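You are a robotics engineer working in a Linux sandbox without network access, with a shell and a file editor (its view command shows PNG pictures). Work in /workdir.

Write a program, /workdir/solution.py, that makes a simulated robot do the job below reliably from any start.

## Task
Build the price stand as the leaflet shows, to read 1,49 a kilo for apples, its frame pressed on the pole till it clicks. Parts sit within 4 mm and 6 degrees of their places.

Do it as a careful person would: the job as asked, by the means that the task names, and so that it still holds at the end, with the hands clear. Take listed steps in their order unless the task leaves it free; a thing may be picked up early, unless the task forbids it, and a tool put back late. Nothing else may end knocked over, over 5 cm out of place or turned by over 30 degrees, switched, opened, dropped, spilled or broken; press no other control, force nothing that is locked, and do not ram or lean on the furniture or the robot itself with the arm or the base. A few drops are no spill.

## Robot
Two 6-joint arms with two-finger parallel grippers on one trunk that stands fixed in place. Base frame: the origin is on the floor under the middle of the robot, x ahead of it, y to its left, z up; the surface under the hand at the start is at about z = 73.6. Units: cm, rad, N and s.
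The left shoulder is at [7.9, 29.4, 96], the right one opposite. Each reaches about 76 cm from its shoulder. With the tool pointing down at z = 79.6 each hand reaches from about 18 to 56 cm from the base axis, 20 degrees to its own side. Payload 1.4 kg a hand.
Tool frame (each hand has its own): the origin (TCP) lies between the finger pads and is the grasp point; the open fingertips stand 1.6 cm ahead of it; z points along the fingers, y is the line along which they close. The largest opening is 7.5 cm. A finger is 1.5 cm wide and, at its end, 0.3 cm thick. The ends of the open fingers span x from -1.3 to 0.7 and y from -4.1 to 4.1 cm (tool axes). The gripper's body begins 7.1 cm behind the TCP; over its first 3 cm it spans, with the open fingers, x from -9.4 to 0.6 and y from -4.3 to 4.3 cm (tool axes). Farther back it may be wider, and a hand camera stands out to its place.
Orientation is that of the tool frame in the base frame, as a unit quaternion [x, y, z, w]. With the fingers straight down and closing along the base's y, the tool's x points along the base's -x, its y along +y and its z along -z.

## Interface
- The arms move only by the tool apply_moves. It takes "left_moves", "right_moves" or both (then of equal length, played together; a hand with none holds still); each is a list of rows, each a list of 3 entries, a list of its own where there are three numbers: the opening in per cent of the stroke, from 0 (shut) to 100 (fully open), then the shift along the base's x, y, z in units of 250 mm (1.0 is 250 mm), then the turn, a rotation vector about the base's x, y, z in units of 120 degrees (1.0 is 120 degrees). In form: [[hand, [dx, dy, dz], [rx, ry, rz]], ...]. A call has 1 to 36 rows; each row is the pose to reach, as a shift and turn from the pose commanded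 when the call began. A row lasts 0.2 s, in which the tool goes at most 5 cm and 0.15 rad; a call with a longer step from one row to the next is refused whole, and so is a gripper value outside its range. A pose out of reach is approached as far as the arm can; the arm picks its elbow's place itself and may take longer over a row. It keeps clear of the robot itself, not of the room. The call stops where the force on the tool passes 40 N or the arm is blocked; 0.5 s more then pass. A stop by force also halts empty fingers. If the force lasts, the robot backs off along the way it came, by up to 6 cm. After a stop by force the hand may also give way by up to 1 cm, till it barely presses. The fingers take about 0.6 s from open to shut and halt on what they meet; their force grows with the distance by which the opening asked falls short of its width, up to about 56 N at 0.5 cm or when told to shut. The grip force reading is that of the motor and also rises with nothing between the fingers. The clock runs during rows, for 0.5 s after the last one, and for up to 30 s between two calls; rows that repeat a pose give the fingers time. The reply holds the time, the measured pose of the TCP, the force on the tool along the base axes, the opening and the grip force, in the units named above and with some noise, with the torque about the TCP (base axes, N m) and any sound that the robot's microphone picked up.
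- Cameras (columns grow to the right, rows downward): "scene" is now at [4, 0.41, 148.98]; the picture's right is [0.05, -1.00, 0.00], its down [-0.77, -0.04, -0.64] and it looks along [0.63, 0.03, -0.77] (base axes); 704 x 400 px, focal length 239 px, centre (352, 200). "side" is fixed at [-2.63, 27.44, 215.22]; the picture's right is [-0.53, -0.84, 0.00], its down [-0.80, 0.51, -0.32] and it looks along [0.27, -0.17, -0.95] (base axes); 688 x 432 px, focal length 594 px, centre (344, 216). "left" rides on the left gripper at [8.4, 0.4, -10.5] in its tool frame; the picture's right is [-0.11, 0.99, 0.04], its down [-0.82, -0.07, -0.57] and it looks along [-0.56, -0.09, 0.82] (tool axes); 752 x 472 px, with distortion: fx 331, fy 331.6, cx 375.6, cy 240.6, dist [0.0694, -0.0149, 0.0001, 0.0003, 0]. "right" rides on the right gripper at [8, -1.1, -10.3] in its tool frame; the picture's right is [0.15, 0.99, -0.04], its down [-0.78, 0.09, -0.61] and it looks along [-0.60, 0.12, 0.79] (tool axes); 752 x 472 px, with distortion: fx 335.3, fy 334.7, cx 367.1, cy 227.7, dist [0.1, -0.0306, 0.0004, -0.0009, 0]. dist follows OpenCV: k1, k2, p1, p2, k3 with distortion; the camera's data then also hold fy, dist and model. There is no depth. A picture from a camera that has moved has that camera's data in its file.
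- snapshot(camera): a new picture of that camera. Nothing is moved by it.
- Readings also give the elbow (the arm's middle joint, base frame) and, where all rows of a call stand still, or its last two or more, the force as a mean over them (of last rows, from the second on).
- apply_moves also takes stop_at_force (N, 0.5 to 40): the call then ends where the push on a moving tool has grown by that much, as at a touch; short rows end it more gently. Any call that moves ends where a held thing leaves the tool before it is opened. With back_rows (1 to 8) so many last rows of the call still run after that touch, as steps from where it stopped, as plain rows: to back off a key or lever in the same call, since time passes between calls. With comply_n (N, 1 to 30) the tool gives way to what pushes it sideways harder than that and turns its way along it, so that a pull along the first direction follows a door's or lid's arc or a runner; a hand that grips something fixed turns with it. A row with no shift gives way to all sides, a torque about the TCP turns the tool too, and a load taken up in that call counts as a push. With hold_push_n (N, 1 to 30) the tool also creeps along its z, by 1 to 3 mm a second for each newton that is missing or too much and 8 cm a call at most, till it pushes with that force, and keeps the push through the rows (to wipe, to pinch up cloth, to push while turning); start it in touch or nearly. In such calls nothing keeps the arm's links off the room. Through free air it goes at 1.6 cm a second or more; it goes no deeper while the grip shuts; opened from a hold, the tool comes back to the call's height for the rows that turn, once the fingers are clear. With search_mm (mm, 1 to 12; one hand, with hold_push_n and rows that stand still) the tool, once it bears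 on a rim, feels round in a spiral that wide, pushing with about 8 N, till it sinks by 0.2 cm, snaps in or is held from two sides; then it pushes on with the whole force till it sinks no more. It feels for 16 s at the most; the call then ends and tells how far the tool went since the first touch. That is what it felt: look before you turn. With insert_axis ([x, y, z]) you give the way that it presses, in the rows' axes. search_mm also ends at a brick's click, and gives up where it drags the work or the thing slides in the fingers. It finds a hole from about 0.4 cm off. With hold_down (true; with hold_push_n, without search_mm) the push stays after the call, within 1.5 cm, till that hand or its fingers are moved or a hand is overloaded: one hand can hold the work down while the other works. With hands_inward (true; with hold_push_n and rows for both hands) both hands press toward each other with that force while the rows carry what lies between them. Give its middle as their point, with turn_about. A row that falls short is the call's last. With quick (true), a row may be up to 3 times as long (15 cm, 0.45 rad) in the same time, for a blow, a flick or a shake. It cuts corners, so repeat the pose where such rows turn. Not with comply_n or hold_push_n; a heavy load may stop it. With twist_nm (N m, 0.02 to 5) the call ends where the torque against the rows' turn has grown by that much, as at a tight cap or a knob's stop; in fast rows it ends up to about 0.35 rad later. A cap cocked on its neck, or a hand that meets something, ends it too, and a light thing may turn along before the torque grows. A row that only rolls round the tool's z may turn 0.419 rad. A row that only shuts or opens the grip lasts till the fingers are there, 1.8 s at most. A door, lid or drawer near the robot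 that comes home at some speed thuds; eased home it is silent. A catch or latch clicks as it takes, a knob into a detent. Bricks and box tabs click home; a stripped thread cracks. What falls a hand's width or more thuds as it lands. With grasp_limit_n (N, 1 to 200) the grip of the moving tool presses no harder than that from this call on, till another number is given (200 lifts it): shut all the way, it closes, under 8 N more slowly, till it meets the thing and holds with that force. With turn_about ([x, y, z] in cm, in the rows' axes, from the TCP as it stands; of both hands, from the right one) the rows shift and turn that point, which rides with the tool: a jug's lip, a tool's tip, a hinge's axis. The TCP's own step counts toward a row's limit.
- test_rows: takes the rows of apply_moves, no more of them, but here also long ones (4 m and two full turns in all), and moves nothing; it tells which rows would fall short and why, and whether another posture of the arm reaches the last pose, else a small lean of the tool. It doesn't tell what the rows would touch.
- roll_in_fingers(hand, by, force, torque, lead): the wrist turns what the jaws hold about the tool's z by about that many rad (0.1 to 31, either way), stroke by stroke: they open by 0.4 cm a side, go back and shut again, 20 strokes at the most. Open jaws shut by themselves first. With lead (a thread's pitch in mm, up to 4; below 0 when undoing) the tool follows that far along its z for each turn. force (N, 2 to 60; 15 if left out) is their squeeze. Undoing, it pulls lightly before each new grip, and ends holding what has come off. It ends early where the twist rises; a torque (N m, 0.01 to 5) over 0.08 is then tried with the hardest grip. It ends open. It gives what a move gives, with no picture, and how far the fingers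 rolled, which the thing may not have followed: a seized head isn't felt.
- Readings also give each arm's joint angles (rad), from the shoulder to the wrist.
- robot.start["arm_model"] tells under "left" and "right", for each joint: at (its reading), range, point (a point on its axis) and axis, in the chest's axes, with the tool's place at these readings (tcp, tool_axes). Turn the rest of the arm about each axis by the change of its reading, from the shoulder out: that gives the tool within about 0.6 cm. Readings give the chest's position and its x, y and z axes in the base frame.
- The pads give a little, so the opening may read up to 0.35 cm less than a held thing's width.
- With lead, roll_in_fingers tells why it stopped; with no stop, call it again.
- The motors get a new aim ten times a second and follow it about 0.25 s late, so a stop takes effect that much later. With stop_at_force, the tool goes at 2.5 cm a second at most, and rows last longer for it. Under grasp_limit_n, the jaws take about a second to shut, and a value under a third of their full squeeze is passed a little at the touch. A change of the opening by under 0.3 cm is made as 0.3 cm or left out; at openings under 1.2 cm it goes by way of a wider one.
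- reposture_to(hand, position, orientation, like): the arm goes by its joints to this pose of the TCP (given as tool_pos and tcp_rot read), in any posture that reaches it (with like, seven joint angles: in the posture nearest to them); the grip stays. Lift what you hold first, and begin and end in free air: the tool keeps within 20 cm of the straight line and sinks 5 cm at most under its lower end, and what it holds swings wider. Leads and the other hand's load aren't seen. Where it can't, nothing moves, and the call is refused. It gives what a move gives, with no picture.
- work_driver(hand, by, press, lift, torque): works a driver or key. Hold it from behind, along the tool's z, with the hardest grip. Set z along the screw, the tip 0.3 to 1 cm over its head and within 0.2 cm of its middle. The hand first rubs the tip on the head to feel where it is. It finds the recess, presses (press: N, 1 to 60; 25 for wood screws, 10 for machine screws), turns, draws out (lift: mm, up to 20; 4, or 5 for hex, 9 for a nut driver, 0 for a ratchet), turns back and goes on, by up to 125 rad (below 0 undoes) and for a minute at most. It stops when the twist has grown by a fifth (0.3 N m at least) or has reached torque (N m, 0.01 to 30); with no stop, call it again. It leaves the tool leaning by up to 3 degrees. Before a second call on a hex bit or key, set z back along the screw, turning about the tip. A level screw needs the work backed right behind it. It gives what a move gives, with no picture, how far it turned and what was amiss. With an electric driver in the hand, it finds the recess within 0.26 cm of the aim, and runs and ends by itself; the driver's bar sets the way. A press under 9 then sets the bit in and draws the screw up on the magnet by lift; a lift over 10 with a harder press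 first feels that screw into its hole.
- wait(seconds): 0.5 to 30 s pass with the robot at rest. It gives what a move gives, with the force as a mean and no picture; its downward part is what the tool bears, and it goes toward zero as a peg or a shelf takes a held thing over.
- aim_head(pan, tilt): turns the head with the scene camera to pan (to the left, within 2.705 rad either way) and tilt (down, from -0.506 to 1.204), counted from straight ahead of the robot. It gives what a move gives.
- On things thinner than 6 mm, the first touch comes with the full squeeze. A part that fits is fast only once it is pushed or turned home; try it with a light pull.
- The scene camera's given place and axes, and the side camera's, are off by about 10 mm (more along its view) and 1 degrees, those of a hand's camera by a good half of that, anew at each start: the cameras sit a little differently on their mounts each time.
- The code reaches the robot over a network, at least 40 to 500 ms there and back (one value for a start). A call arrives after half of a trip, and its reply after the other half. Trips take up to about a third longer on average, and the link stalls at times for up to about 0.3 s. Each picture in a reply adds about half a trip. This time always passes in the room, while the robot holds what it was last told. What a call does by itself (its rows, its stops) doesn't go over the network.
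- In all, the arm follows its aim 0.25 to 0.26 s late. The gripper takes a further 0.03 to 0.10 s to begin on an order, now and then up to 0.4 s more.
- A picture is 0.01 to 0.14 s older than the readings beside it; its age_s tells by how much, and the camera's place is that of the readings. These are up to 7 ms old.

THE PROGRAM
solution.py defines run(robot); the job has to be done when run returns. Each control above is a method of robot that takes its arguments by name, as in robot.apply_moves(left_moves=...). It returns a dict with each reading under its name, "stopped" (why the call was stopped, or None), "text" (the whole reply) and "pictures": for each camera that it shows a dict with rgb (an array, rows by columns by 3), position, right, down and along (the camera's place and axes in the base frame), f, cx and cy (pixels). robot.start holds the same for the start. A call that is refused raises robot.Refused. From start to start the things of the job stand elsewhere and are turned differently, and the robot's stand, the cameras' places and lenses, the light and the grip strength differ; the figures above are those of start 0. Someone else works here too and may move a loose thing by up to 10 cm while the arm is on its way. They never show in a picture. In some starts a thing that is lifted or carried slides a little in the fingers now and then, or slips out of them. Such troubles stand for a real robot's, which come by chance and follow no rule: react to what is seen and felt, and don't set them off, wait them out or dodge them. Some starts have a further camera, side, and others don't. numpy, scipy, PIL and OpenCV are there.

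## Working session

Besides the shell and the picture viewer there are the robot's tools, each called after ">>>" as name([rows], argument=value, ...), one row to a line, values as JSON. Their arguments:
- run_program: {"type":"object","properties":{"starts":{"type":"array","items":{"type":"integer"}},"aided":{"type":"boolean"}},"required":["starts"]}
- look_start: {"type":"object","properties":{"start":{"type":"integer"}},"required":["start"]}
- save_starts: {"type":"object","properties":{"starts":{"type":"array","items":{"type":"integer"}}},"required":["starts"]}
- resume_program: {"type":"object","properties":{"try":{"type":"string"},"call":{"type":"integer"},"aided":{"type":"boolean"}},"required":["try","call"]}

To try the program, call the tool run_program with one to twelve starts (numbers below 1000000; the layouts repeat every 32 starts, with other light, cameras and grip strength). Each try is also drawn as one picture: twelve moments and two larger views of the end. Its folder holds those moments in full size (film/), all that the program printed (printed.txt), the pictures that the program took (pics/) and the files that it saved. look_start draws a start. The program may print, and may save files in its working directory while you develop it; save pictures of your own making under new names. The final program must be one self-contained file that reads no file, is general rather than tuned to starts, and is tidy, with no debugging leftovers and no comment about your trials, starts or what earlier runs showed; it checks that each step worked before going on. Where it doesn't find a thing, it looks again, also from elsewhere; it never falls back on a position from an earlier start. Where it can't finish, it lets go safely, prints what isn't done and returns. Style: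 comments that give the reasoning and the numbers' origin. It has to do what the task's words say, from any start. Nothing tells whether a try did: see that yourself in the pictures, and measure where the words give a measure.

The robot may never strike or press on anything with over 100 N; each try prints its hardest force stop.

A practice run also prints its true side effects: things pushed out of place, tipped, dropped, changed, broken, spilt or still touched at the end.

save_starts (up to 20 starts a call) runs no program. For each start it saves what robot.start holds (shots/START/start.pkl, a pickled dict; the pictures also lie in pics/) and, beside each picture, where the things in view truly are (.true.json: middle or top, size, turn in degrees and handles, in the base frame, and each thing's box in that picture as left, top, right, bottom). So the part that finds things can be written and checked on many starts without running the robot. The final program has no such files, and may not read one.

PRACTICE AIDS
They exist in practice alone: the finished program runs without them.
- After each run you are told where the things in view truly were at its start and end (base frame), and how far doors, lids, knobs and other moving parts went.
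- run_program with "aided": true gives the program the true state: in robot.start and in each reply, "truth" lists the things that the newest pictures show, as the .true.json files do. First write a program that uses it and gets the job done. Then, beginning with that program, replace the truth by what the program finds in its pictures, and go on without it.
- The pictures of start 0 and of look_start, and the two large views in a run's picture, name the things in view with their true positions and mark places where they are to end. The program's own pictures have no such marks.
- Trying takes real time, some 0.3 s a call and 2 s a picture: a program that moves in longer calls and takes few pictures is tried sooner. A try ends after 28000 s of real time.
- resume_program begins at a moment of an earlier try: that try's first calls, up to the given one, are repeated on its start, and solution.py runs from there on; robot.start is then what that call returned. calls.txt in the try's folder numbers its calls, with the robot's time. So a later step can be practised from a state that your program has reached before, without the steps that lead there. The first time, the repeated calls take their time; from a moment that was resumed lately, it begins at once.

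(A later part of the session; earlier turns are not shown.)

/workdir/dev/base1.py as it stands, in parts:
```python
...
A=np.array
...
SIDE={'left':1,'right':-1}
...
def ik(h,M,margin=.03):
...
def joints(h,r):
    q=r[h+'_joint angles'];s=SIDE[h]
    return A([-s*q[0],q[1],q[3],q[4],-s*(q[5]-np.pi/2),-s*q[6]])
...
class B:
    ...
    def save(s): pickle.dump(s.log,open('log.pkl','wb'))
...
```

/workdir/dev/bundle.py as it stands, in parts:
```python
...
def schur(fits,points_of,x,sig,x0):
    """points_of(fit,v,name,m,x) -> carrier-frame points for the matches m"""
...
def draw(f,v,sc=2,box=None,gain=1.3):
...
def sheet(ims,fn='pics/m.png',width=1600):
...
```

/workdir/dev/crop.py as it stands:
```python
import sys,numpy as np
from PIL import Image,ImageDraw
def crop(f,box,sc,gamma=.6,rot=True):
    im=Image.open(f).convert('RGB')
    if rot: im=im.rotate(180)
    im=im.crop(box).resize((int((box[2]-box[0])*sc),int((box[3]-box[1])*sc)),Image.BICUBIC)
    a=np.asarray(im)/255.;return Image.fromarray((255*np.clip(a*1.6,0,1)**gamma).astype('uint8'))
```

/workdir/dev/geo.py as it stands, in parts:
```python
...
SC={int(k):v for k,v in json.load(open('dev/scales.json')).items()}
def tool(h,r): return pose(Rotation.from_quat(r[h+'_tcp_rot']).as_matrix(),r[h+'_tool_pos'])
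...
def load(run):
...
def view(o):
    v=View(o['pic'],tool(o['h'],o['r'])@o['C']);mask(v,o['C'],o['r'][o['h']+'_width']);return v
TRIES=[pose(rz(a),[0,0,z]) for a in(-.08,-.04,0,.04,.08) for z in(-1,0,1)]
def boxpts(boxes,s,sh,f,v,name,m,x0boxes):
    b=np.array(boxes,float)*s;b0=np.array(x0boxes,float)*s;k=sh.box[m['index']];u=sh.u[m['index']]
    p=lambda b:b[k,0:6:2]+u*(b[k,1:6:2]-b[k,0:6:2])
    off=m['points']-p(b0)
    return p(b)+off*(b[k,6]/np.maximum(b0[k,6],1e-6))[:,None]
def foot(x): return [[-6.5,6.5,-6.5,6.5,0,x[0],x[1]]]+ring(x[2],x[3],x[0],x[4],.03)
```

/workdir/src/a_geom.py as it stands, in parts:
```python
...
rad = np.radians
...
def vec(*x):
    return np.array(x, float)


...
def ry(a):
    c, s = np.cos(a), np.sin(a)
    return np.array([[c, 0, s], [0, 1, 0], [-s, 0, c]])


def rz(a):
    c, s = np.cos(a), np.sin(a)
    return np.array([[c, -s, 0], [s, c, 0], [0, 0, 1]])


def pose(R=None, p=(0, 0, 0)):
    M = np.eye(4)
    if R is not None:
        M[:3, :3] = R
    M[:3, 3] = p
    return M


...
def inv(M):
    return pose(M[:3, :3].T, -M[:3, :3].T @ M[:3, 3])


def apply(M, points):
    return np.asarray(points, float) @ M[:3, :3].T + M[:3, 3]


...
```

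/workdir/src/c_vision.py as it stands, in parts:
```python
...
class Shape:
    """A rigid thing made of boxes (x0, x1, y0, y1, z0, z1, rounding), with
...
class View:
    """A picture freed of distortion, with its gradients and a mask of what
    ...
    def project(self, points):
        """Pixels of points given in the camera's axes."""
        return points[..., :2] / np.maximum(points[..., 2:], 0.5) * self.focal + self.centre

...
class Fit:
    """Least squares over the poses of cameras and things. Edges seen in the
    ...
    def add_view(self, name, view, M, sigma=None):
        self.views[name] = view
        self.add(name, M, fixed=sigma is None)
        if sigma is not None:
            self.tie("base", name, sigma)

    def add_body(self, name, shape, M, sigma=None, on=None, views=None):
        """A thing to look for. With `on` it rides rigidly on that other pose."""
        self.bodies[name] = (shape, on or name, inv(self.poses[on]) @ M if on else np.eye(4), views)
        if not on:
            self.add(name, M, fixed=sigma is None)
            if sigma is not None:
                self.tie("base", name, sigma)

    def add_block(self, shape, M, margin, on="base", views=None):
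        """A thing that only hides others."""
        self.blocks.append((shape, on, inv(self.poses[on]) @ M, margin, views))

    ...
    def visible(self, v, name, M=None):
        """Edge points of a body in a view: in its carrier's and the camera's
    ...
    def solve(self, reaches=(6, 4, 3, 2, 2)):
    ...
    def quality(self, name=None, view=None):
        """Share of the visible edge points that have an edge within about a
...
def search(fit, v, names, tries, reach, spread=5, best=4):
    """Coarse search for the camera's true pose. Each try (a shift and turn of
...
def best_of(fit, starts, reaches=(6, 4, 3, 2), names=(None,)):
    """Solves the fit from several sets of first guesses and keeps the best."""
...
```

View /workdir/pics/m.png

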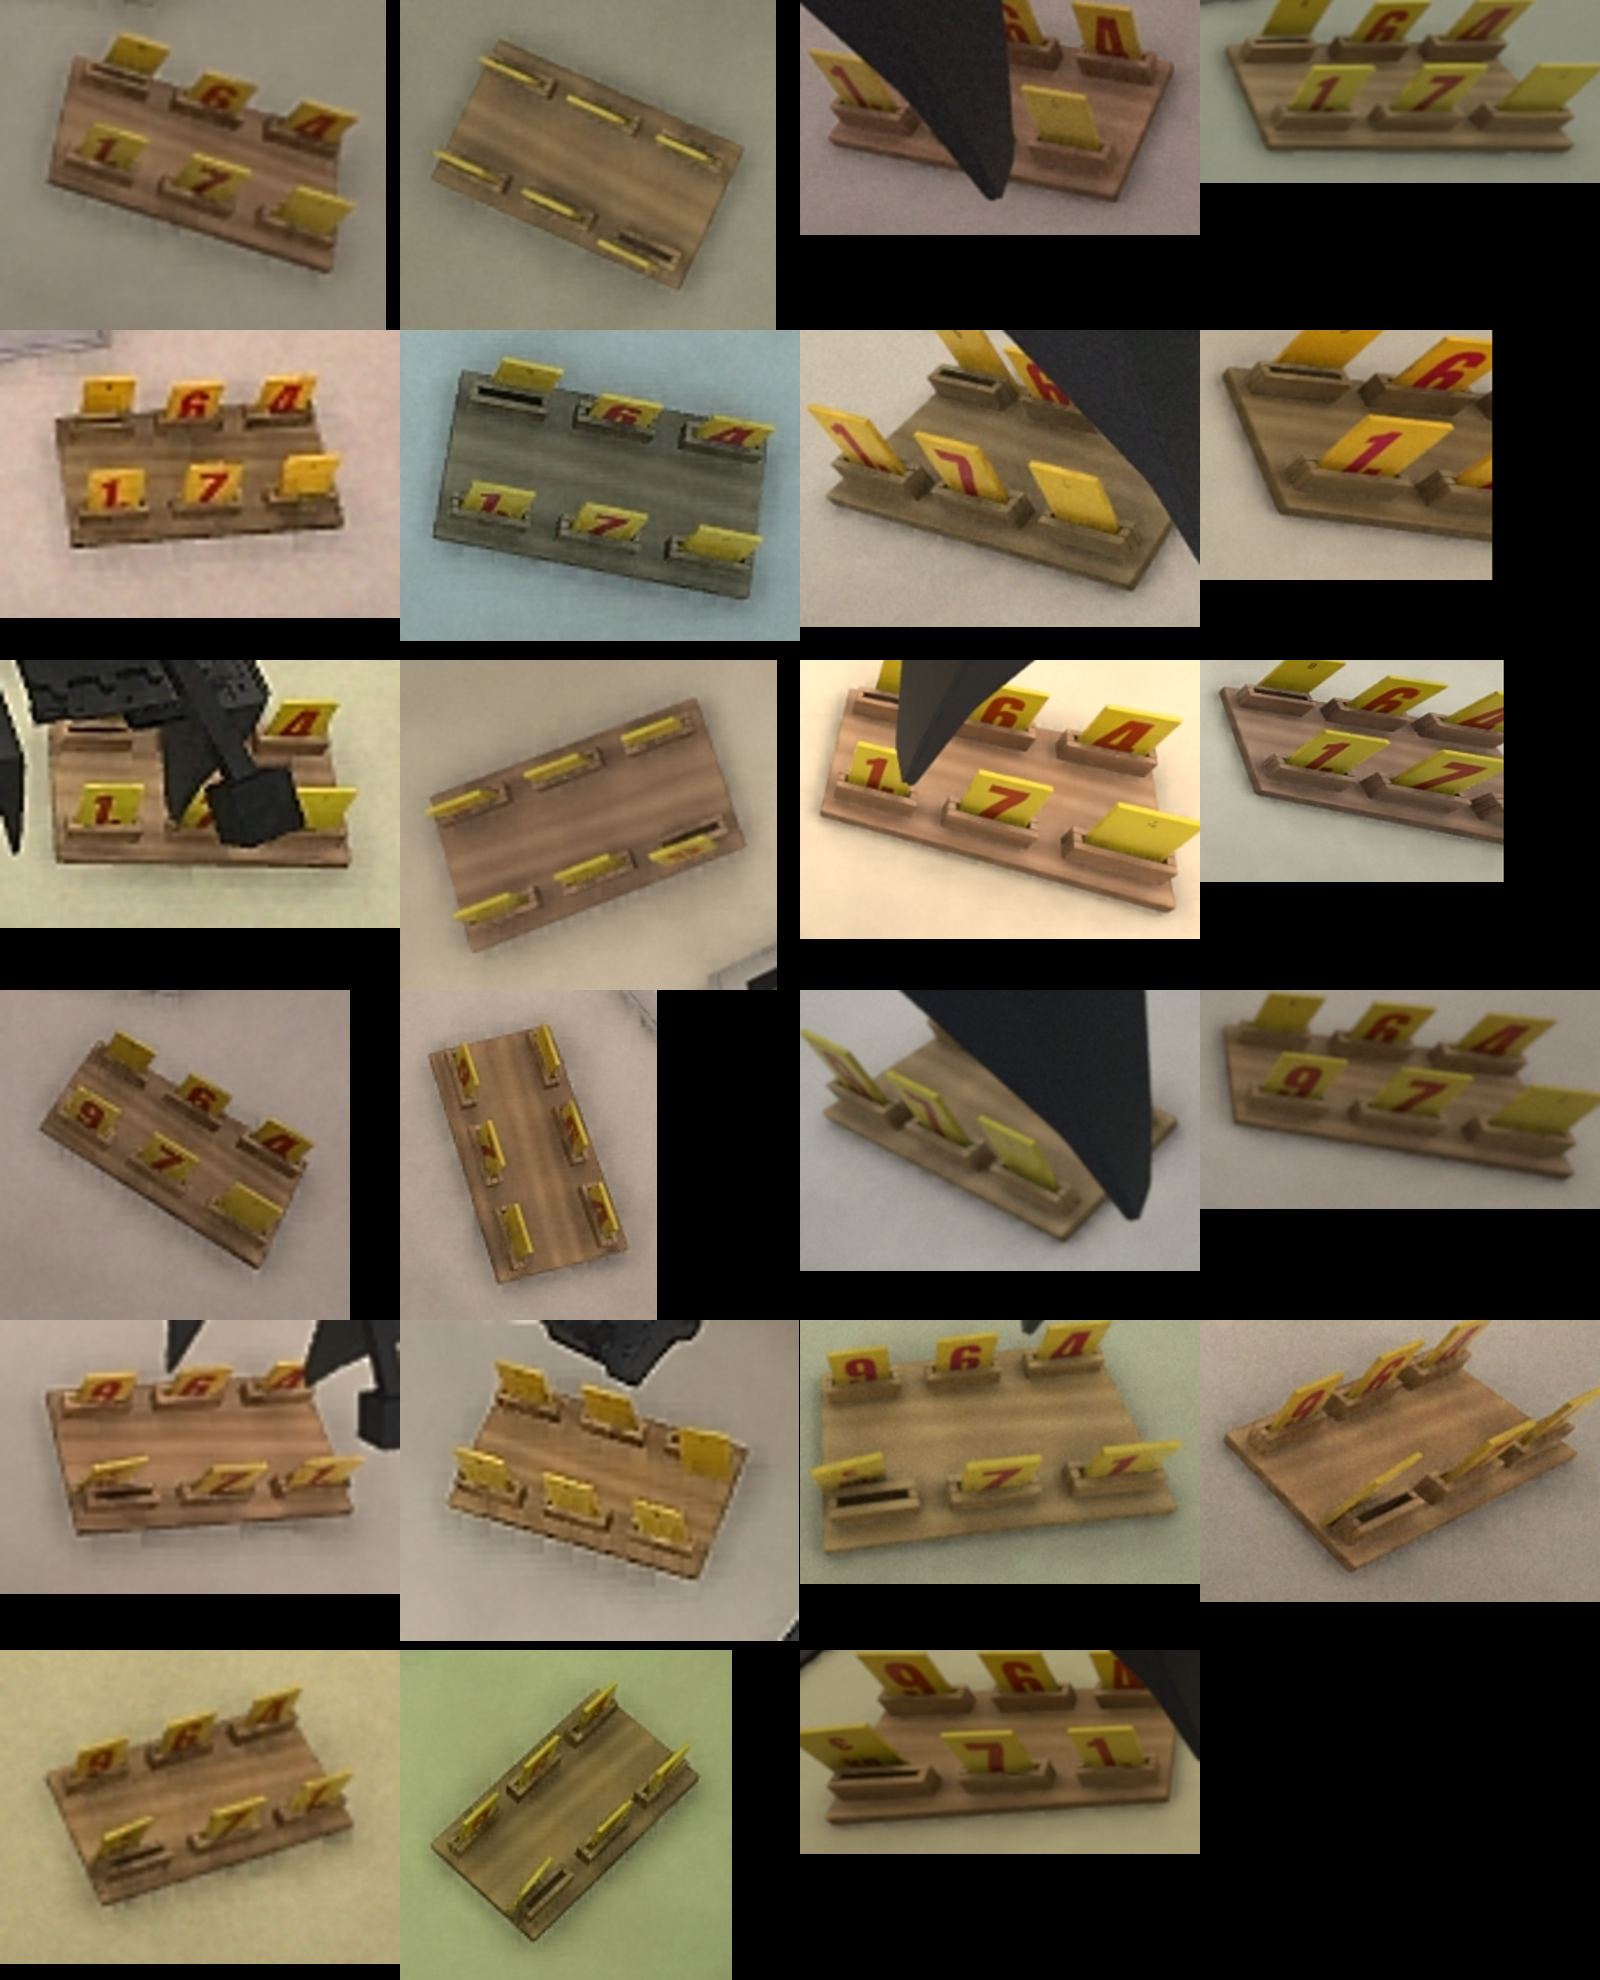

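```bash
cd /workdir; cat > dev/armshape.py <<'E'
exec(open('dev/geo.py').read())
import sys
sys.path.insert(0,'dev')
import base1
# overlay the tool axes / joints on scene pictures
def joints_pts(h,q):
    a,b,c,d,e,f=q;S=vec(6,30*base1.SIDE[h],96);Z=rz(a)
    p1=S+Z@[2,0,0];p2=p1+Z@ry(b)@[0,0,26.4];p3=p2+Z@ry(b+c)@[-6,0,24.5];p4=p3+Z@ry(b+c+d)@[0,0,7.4]
    return np.array([S,p1,p2,p3,p4])
ims=[]
for s,c in((43,'side'),(2,'side'),(5,'side'),(65,'scene'),(9,'scene'),(20,'side')):
    st=pickle.load(open(f'shots/{s}/start.pkl','rb'))
    if c not in st['pictures']: continue
    v=View(st['pictures'][c]);im=(255*(v.rgb/255.)**.6).astype('uint8');im=cv2.resize(im,None,fx=1.4,fy=1.4,interpolation=cv2.INTER_CUBIC)
    P=lambda p:np.round(v.project(apply(inv(v.camera),p))*1.4).astype(np.int32)
    for h in('left','right'):
        q=base1.joints(h,st);J=joints_pts(h,q);T=tool(h,st)
        cv2.polylines(im,[P(np.vstack([J,apply(T,[[-4.4,0,-7.1]])]))],False,(255,0,0),1)
        for z in(-7.1,-10.1): cv2.polylines(im,[P(apply(T,[[.6,4.3,z],[.6,-4.3,z],[-9.4,-4.3,z],[-9.4,4.3,z]]))],True,(0,255,0),1)
        cv2.circle(im,tuple(P(vec(*st['pictures'][h]['position']))),3,(255,255,0))
    ims.append(im)
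sheet(ims,width=2000)
E
python3 dev/armshape.py
```

```text
(no output)
```

View /workdir/pics/m.png

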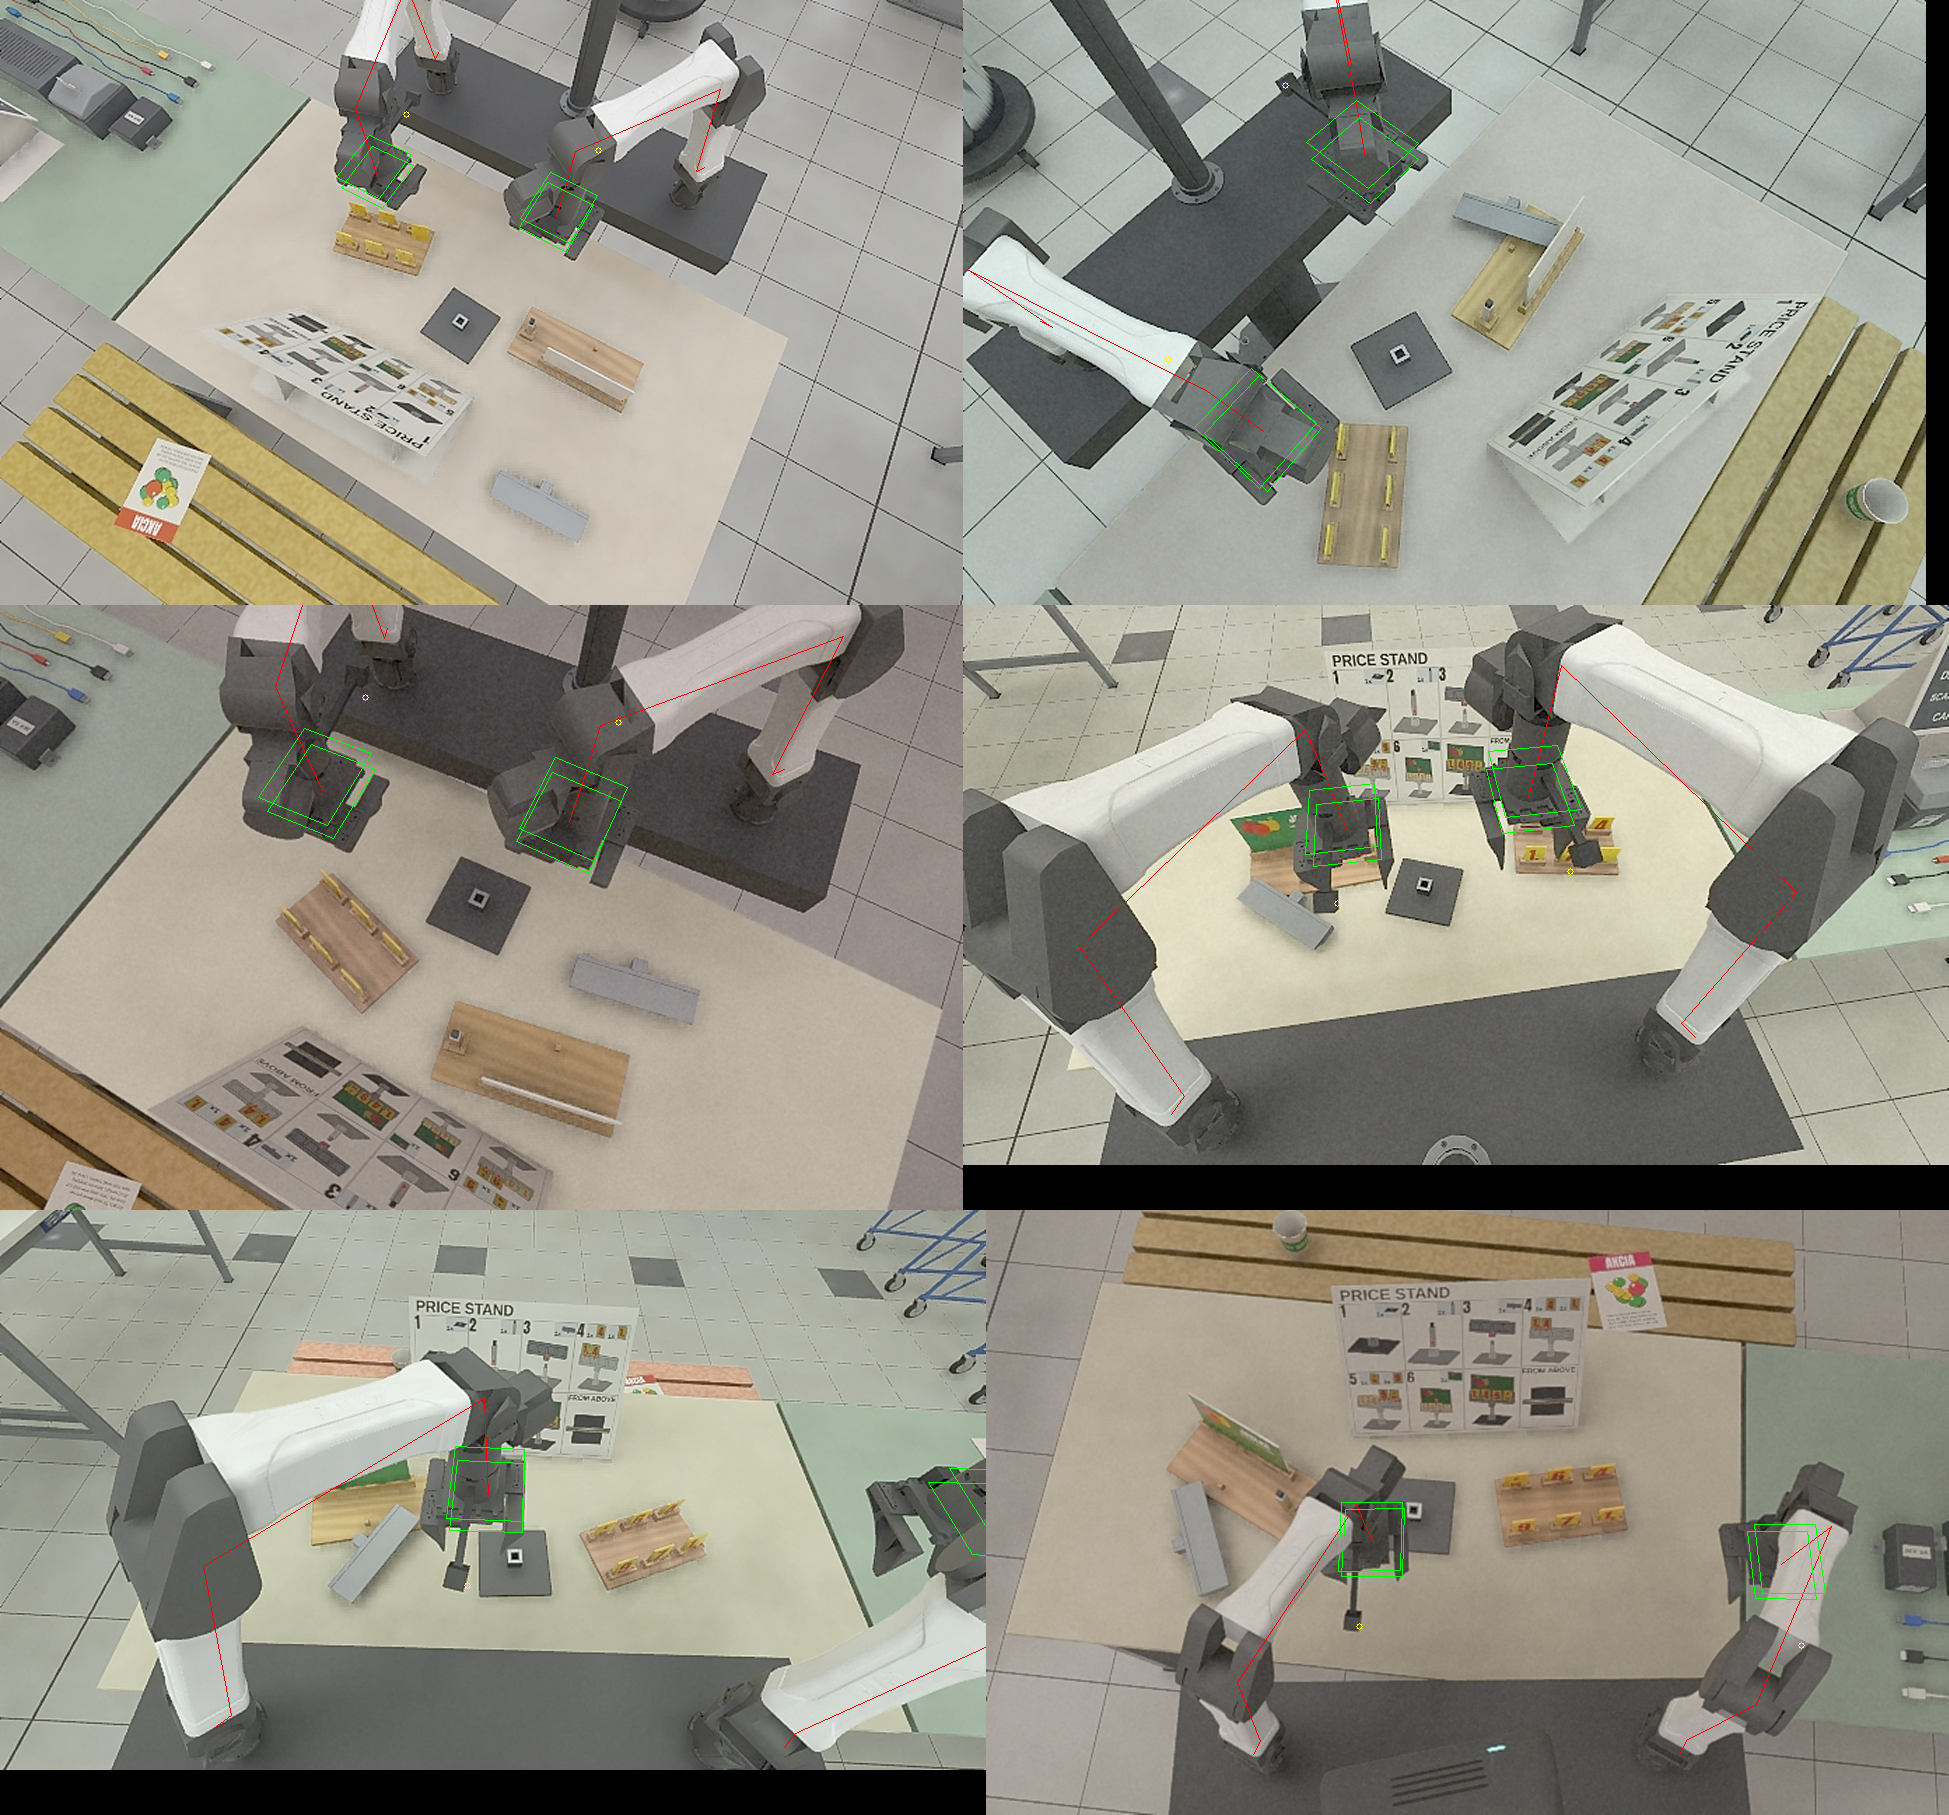

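```bash
cd /workdir; cat > dev/bias.py <<'E'
import sys,pickle,glob,numpy as np
sys.path.insert(0,'dev')
from base1 import *
np.set_printoptions(linewidth=200,suppress=True)
for run in('004','007','008','009'):
    L=pickle.load(open(glob.glob(f'runs/{run}_*')[0]+'/log.pkl','rb'));st=L[0][1]
    prev={h:ik(h,tool(h,st),-1) for h in SIDE};D={h:[] for h in SIDE}
    for l in L[1:]:
        if l[0]!='go' or len(l)<4: continue
        h=l[2];q=ik(h,tool(h,l[1]),-1);c=ik(h,l[3],-1)
        if q is None or c is None: continue
        D[h].append(np.r_[q-prev[h],c-q,q]);prev[h]=q
    for h in SIDE:
        d=A(D[h])
        if len(d)<5: continue
        print(run,h,len(d))
        for j in range(6):
            o=''
            for nm,m in(('big+',d[:,j]>.1),('sm+',(d[:,j]>.006)&(d[:,j]<.1)),('sm-',(d[:,j]<-.006)&(d[:,j]>-.1)),('big-',d[:,j]<-.1)):
                x=d[m,6+j]*1000
                o+=f' {nm} n{len(x):2d} {np.median(x) if len(x) else 0:5.0f}±{x.std() if len(x) else 0:3.0f}'
            print('  J',j+1,o)
E
python3 dev/bias.py
```

```text
007 left 10
  J 1  big+ n 1    18±  0 sm+ n 1    20±  0 sm- n 2    -4±  5 big- n 0     0±  0
  J 2  big+ n 1    21±  0 sm+ n 4     0±  3 sm- n 1   -66±  0 big- n 2   -63±  5
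  J 3  big+ n 1    42±  0 sm+ n 2    26±  2 sm- n 3     5±  4 big- n 2   -10±  7
  J 4  big+ n 1    50±  0 sm+ n 0     0±  0 sm- n 4     1±  4 big- n 3   -17±  7
  J 5  big+ n 2     6±  0 sm+ n 1    -2±  0 sm- n 0     0±  0 big- n 0     0±  0
  J 6  big+ n 1    29±  0 sm+ n 0     0±  0 sm- n 2     3±  3 big- n 2   -19± 18
007 right 18
  J 1  big+ n 7     3±  7 sm+ n 1    -7±  0 sm- n 2    -4±  4 big- n 8    -5±  8
  J 2  big+ n 6    11± 14 sm+ n 3    24± 19 sm- n 0     0±  0 big- n 9   -31± 14
  J 3  big+ n 8    16± 12 sm+ n 0     0±  0 sm- n 1   -18±  0 big- n 9     0± 13
  J 4  big+ n10     0± 10 sm+ n 0     0±  0 sm- n 0     0±  0 big- n 8   -25± 22
  J 5  big+ n 6     4±  9 sm+ n 2    14±  6 sm- n 4   -10± 13 big- n 6   -25± 17
  J 6  big+ n 7     5±  8 sm+ n 1     0±  0 sm- n 3     0±  6 big- n 7    -9± 12
008 left 12
  J 1  big+ n 0     0±  0 sm+ n 2     0±  7 sm- n 1   -10±  0 big- n 1    -7±  0
  J 2  big+ n 2    28±  2 sm+ n 3    24±  3 sm- n 0     0±  0 big- n 2   -30±  1
  J 3  big+ n 1     5±  0 sm+ n 3     4±  6 sm- n 0     0±  0 big- n 3   -28±  7
  J 4  big+ n 2    23± 18 sm+ n 0     0±  0 sm- n 4   -14±  7 big- n 3   -26± 16
  J 5  big+ n 1    10±  0 sm+ n 1    16±  0 sm- n 0     0±  0 big- n 1   -24±  0
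  J 6  big+ n 2    16±  1 sm+ n 2    14±  4 sm- n 1   -20±  0 big- n 0     0±  0
008 right 25
  J 1  big+ n12     5±  5 sm+ n 1     3±  0 sm- n 3    -5±  0 big- n 7    -5±  3
  J 2  big+ n 8    28± 16 sm+ n 4    21± 11 sm- n 5   -33±  2 big- n 5   -20± 23
  J 3  big+ n 8    17± 11 sm+ n 0     0±  0 sm- n 1   -35±  0 big- n13   -24± 18
  J 4  big+ n13    25± 19 sm+ n 3    15± 39 sm- n 1   -21±  0 big- n 5   -32± 12
  J 5  big+ n14    22± 28 sm+ n 1    17±  0 sm- n 1   -18±  0 big- n 7   -18± 24
  J 6  big+ n 8    13±  7 sm+ n 4    11±  8 sm- n 3   -12± 10 big- n 6   -30± 24
009 left 187
  J 1  big+ n 0     0±  0 sm+ n 8     9±  1 sm- n14    -8±  1 big- n 1    -4±  0
  J 2  big+ n 1    16±  0 sm+ n 5    24±  3 sm- n 9   -33±  3 big- n 0     0±  0
  J 3  big+ n 0     0±  0 sm+ n 7    12±  3 sm- n12   -14±  2 big- n 0     0±  0
  J 4  big+ n 0     0±  0 sm+ n 4    25±  3 sm- n 9   -25±  5 big- n 1   -31±  0
  J 5  big+ n 0     0±  0 sm+ n 6    24±  1 sm- n10   -19±  2 big- n 0     0±  0
  J 6  big+ n 1    17±  0 sm+ n 8    15±  2 sm- n11   -14±  2 big- n 0     0±  0
```

```bash
cd /workdir; python3 - <<'E'
import sys;sys.path.insert(0,'dev')
from crop import *
a=crop('runs/004_start0/pics/017_left.png',(20,100,420,370),2.4,.8)
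b=crop('runs/004_start0/pics/014_left.png',(0,170,220,390),3,.8)
c=crop('runs/004_start0/pics/021_right.png',(250,180,560,380),3,.8)
d=crop('runs/004_start0/pics/014_left.png',(560,150,752,400),2.6,.8)
W=Image.new('RGB',(1650,1320));W.paste(a,(0,0));W.paste(b,(970,0));W.paste(c,(0,670));W.paste(d,(970,670));W.save('pics/m.png')
E
```

```text
(no output)
```

View /workdir/pics/m.png

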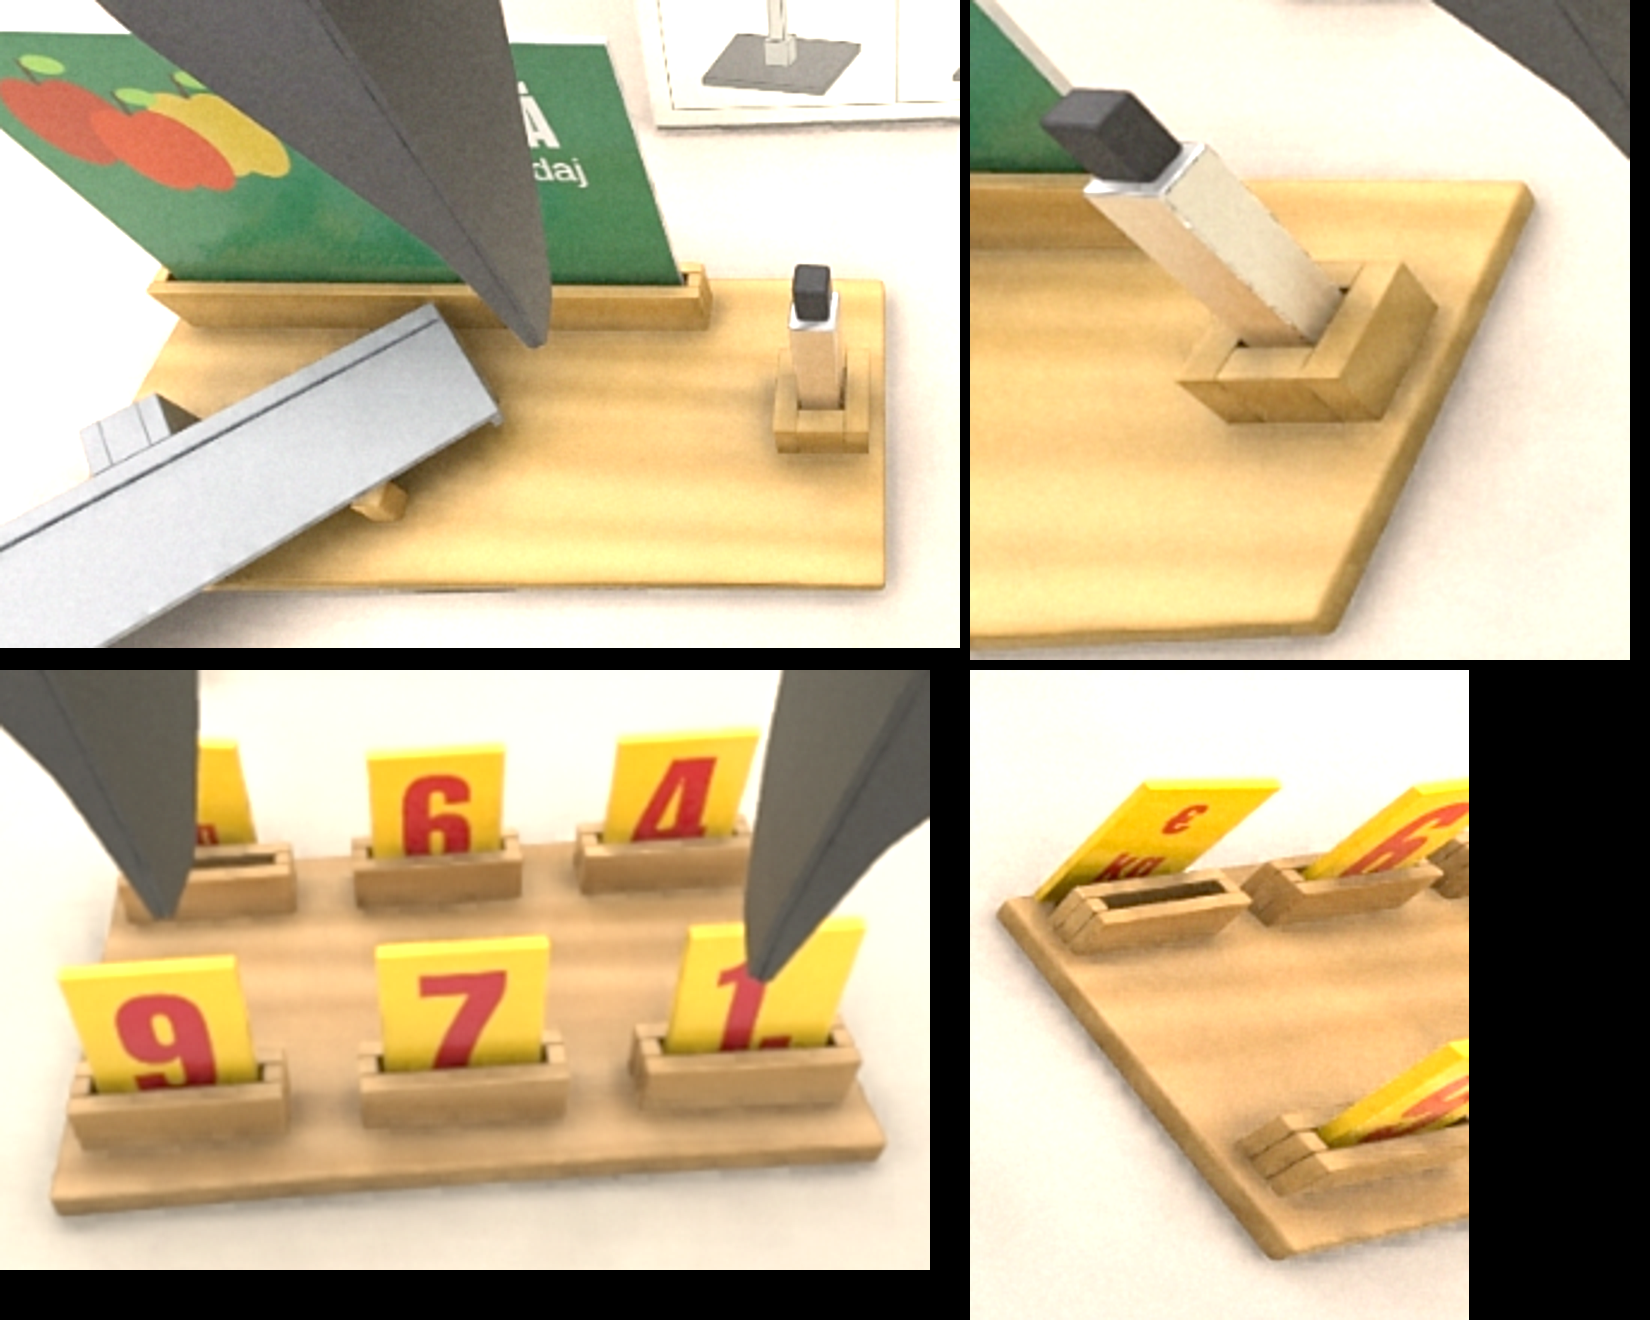

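```bash
cd /workdir; cat > dev/geo_board.py <<'E'
exec(open('dev/geo.py').read())
def rr(cx,cy,ox,oy,ix,iy,z0,z1,r=.03): return [[cx-ox,cx-ix,cy-oy,cy+oy,z0,z1,r],[cx+ix,cx+ox,cy-oy,cy+oy,z0,z1,r],[cx-ix,cx+ix,cy-oy,cy-iy,z0,z1,r],[cx-ix,cx+ix,cy+iy,cy+oy,z0,z1,r]]
N='br cx cy cox coy cix ciy cz px po pi pz gx gy gw gz  pw ph tw tr  rr hx hy hox hoy hix hiy hz'.split()
x0=vec(.25,-3,4.5,9.75,.85,9.25,.35,3.4,11.3,1.45,.85,3.0,-3,-2,.45,2.6, .7,7.0,.48,.08, .25,7.2,4,2.75,.8,2.25,.33,2.8)
def models(x):
    g=dict(zip(N,x));globals().update({'_'+k:v for k,v in g.items()})
    return dict(board=[[-13.5,13.5,-6,6,0,1,_br]]+rr(_cx,_cy,_cox,_coy,_cix,_ciy,1,_cz)+rr(_px,0,_po,_po,_pi,_pi,1,_pz)+[[_gx-_gw,_gx+_gw,_gy-_gw,_gy+_gw,1,_gz,.04]],
      pole=[[-_pw,_pw,-_pw,_pw,0,_ph,.05],[-_tw,_tw,-_tw,_tw,_ph,8.6,_tr]],card=[[-9,9,-.2,.2,0,12.5,.03]],tile=[[-2,2,-.2,.2,0,5.8,.03]],
      rack=[[-10.5,10.5,-6,6,0,1,_rr]]+[b for i in(-1,0,1) for j in(-1,1) for b in rr(i*_hx,j*_hy,_hox,_hoy,_hix,_hiy,1,_hz)],foot=foot([.8,.37,1.297,.735,3.19]))
def truth(s):
    T={}
    for f in glob.glob(f'shots/{s}/pics/*.true.json'):
        for t in json.load(open(f))['things']: T[t['name']]=t
    return T
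def tp(t): return pose(rz(rad(t['yaw'])),[*t['centre'][:2],t['foot_top_z'][0]])
if __name__=='__main__':
  x=x0.copy();fits=[]
  for run,s in(('004',0),('007',7),('008',7),('009',0)):
    T=truth(s);m=models(x);sh={k:Shape(b,SC[s]) for k,b in m.items()}
    for o in load(run):
      for grp in('board','rack'):
        v=view(o);f=Fit();f.s=SC[s];f.add_view('c',v,v.camera,[1,1,1,.08,.08,.08])
        if grp=='board':
            f.add_body('board',sh['board'],tp(T['parts board']));f.add_body('pole',sh['pole'],tp(T['square pole']),[.1,.1,.01,.03,.03,.03]);f.add_body('card',sh['card'],tp(T['apple card']),[.15,.15,.01,.05,.003,.01])
            if s==0: f.add_block(Shape([[-9.2,9.2,-3.6,3.6,0,2.1,0]]),tp(T['price frame']),.3)
        else:
            f.add_body('rack',sh['rack'],tp(T['tile rack']))
            for k,t in T.items():
                if k.endswith(' tile'): f.add_body('tile'+k,sh['tile'],tp(t),[.15,.15,.01,.05,.003,.02])
        if len(f.visible('c',grp)[0])<90: continue
        best_of(f,[{'c':M} for M in search(f,'c',list(f.bodies),TRIES,50)]);v.maps={}
        print(run,grp,np.round(f.quality(),2),end='; ')
        if f.quality()[0]>.33: fits.append(f)
  kind=lambda n:'tile' if n.startswith('tile') else n
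  for it in range(7):
    x,sd=schur(fits,lambda f,v,n,m,y:boxpts(models(y)[kind(n)],f.s,f.bodies[n][0],f,v,n,m,models(x)[kind(n)]),x,np.full(len(x),.3),x0)
    for f in fits:
        for n in f.bodies: f.bodies[n]=(Shape(models(x)[kind(n)],f.s),)+f.bodies[n][1:]
        f.solve((5,3,2) if it<4 else (2,2))
  print();print(' '.join(f'{n}={a:.2f}({b:.2f})' for n,a,b in zip(N,x,sd)),np.round([f.quality()[0] for f in fits],2))
  B=[f for f in fits if 'board' in f.bodies];R=[f for f in fits if 'rack' in f.bodies]
  sheet([draw(f,'c',2.5,True,1.3) for f in B[:3]+B[-1:]+R[:2]+R[-1:]],width=1900)
E
time python3 dev/geo_board.py
```

```text
004 rack [  0.67 115.2 ]; 004 board [  0.57 117.9 ]; 004 rack [  0.69 191.2 ]; 004 board [  0.55 189.7 ]; 004 board [  0.61 189.2 ]; 004 rack [  0.59 347.1 ]; 007 board [  0.6 146.3]; 007 rack [  0.61 398.1 ]; 007 rack [  0.63 331.1 ]; 007 rack [  0.63 304.9 ]; 007 board [  0.56 195.2 ]; 007 board [ 0.63 79.2 ]; 007 board [  0.7 191.7]; 007 board [  0.47 188.2 ]; 007 rack [  0.63 399.1 ]; 007 board [ 0.67 66.2 ]; 007 rack [  0.65 313.4 ]; 007 rack [  0.6 313.8]; 007 board [  0.56 185.2 ]; 007 board [ 0.59 88.7 ]; 007 board [  0.7 202.2]; 007 board [  0.66 140.2 ]; 008 rack [  0.73 149.3 ]; 008 rack [  0.46 336.2 ]; 008 board [  0.44 176.2 ]; 008 board [  0.2 188.7]; 008 board [  0.26 206.2 ]; 008 rack [  0.62 142.5 ]; 008 rack [  0.58 233.  ]; 008 board [  0.49 166.7 ]; 008 board [  0.27 210.7 ]; 008 board [  0.27 240.7 ]; 008 board [  0.37 244.7 ]; 008 board [  0.52 211.5 ]; 008 board [  0.4 230.6]; 008 board [  0.35 181.7 ]; 008 board [  0.56 256.8 ]; 008 board [  0.52 259.8 ]; 008 board [  0.58 245.9 ]; 008 board [  0.3 167.4]; 008 board [2.600e-01 2.632e+02]; 008 board [  0.45 141.6 ]; 008 board [  0.23 228.9 ]; 009 rack [  0.78 197.  ];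 009 rack [  0.7 173.1]; 009 rack [  0.75 221.8 ]; 009 rack [  0.75 220.3 ]; 009 rack [  0.77 190.2 ]; 009 rack [  0.72 177.5 ]; 009 rack [  0.76 187.9 ]; 009 rack [  0.77 199.5 ]; 009 rack [  0.78 199.5 ]; 009 rack [  0.78 199.5 ]; 009 rack [  0.77 197.5 ]; 009 rack [  0.77 198.  ]; 009 rack [  0.77 185.5 ]; 009 rack [  0.77 189.8 ]; 009 rack [  0.76 197.1 ]; 009 rack [  0.79 182.2 ]; 009 rack [  0.8 182.7]; 009 rack [  0.77 185.7 ]; 009 rack [  0.77 195.5 ]; 009 rack [  0.77 196.  ]; 009 rack [  0.76 196.5 ]; 009 rack [  0.77 193.9 ]; 009 rack [  0.76 195.5 ]; 009 rack [  0.77 193.1 ]; 009 rack [  0.78 181.7 ]; 009 rack [  0.79 184.2 ]; 009 rack [  0.78 186.2 ]; 009 rack [  0.76 190.6 ]; 009 rack [  0.76 191.1 ]; 009 rack [  0.78 182.6 ]; 009 rack [  0.78 201.1 ]; 009 rack [  0.79 201.1 ]; 009 rack [  0.78 201.6 ]; 009 rack [  0.77 196.1 ]; 009 rack [  0.78 192.2 ]; 009 rack [  0.8 186.2]; 009 rack [  0.79 184.2 ]; 009 rack [  0.8 183.7]; 009 rack [  0.77 194.2 ]; 009 rack [  0.78 188.2 ]; 009 rack [  0.79 177.6 ]; 009 rack [  0.82 170.  ]; 009 rack [  0.8 169. ]; 009 rack [  0.8 171. ]; 009 rack [  0.69 171.1 ]; 009 rack [  0.79 192.7 ]; 009 rack [  0.77 207.2 ]; 009 rack [  0.78 207.7 ]; 009 rack [  0.79 201.2 ]; 009 rack [  0.79 192.6 ]; 
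br=0.17(0.03) cx=-3.09(0.04) cy=4.25(0.01) cox=9.75(0.03) coy=0.78(0.01) cix=9.31(0.05) ciy=0.26(0.03) cz=3.31(0.02) px=11.30(0.02) po=1.60(0.01) pi=0.83(0.01) pz=2.99(0.02) gx=-2.95(0.11) gy=-2.22(0.04) gw=0.51(0.03) gz=2.65(0.05) pw=0.69(0.01) ph=6.98(0.03) tw=0.49(0.02) tr=0.16(0.08) rr=0.18(0.02) hx=7.21(0.01) hy=3.99(0.01) hox=2.65(0.01) hoy=0.77(0.00) hix=2.18(0.01) hiy=0.32(0.00) hz=2.81(0.01) [0.74 0.8  0.8  0.67 0.78 0.71 0.71 0.65 0.71 0.72 0.68 0.77 0.69 0.51
 0.69 0.71 0.71 0.7  0.67 0.78 0.77 0.79 0.73 0.45 0.61 0.73 0.71 0.6
 0.39 0.64 0.5  0.34 0.71 0.66 0.68 0.51 0.82 0.82 0.78 0.78 0.81 0.8
 0.79 0.8  0.8  0.8  0.8  0.8  0.81 0.78 0.8  0.84 0.83 0.81 0.81 0.81
 0.78 0.8  0.8  0.8  0.82 0.82 0.82 0.79 0.79 0.82 0.8  0.82 0.81 0.8
 0.82 0.83 0.82 0.82 0.82 0.82 0.82 0.84 0.82 0.83 0.83 0.82 0.81 0.82
 0.82 0.82]
real	0m57.715s
user	1m11.697s
sys	0m1.249s
```

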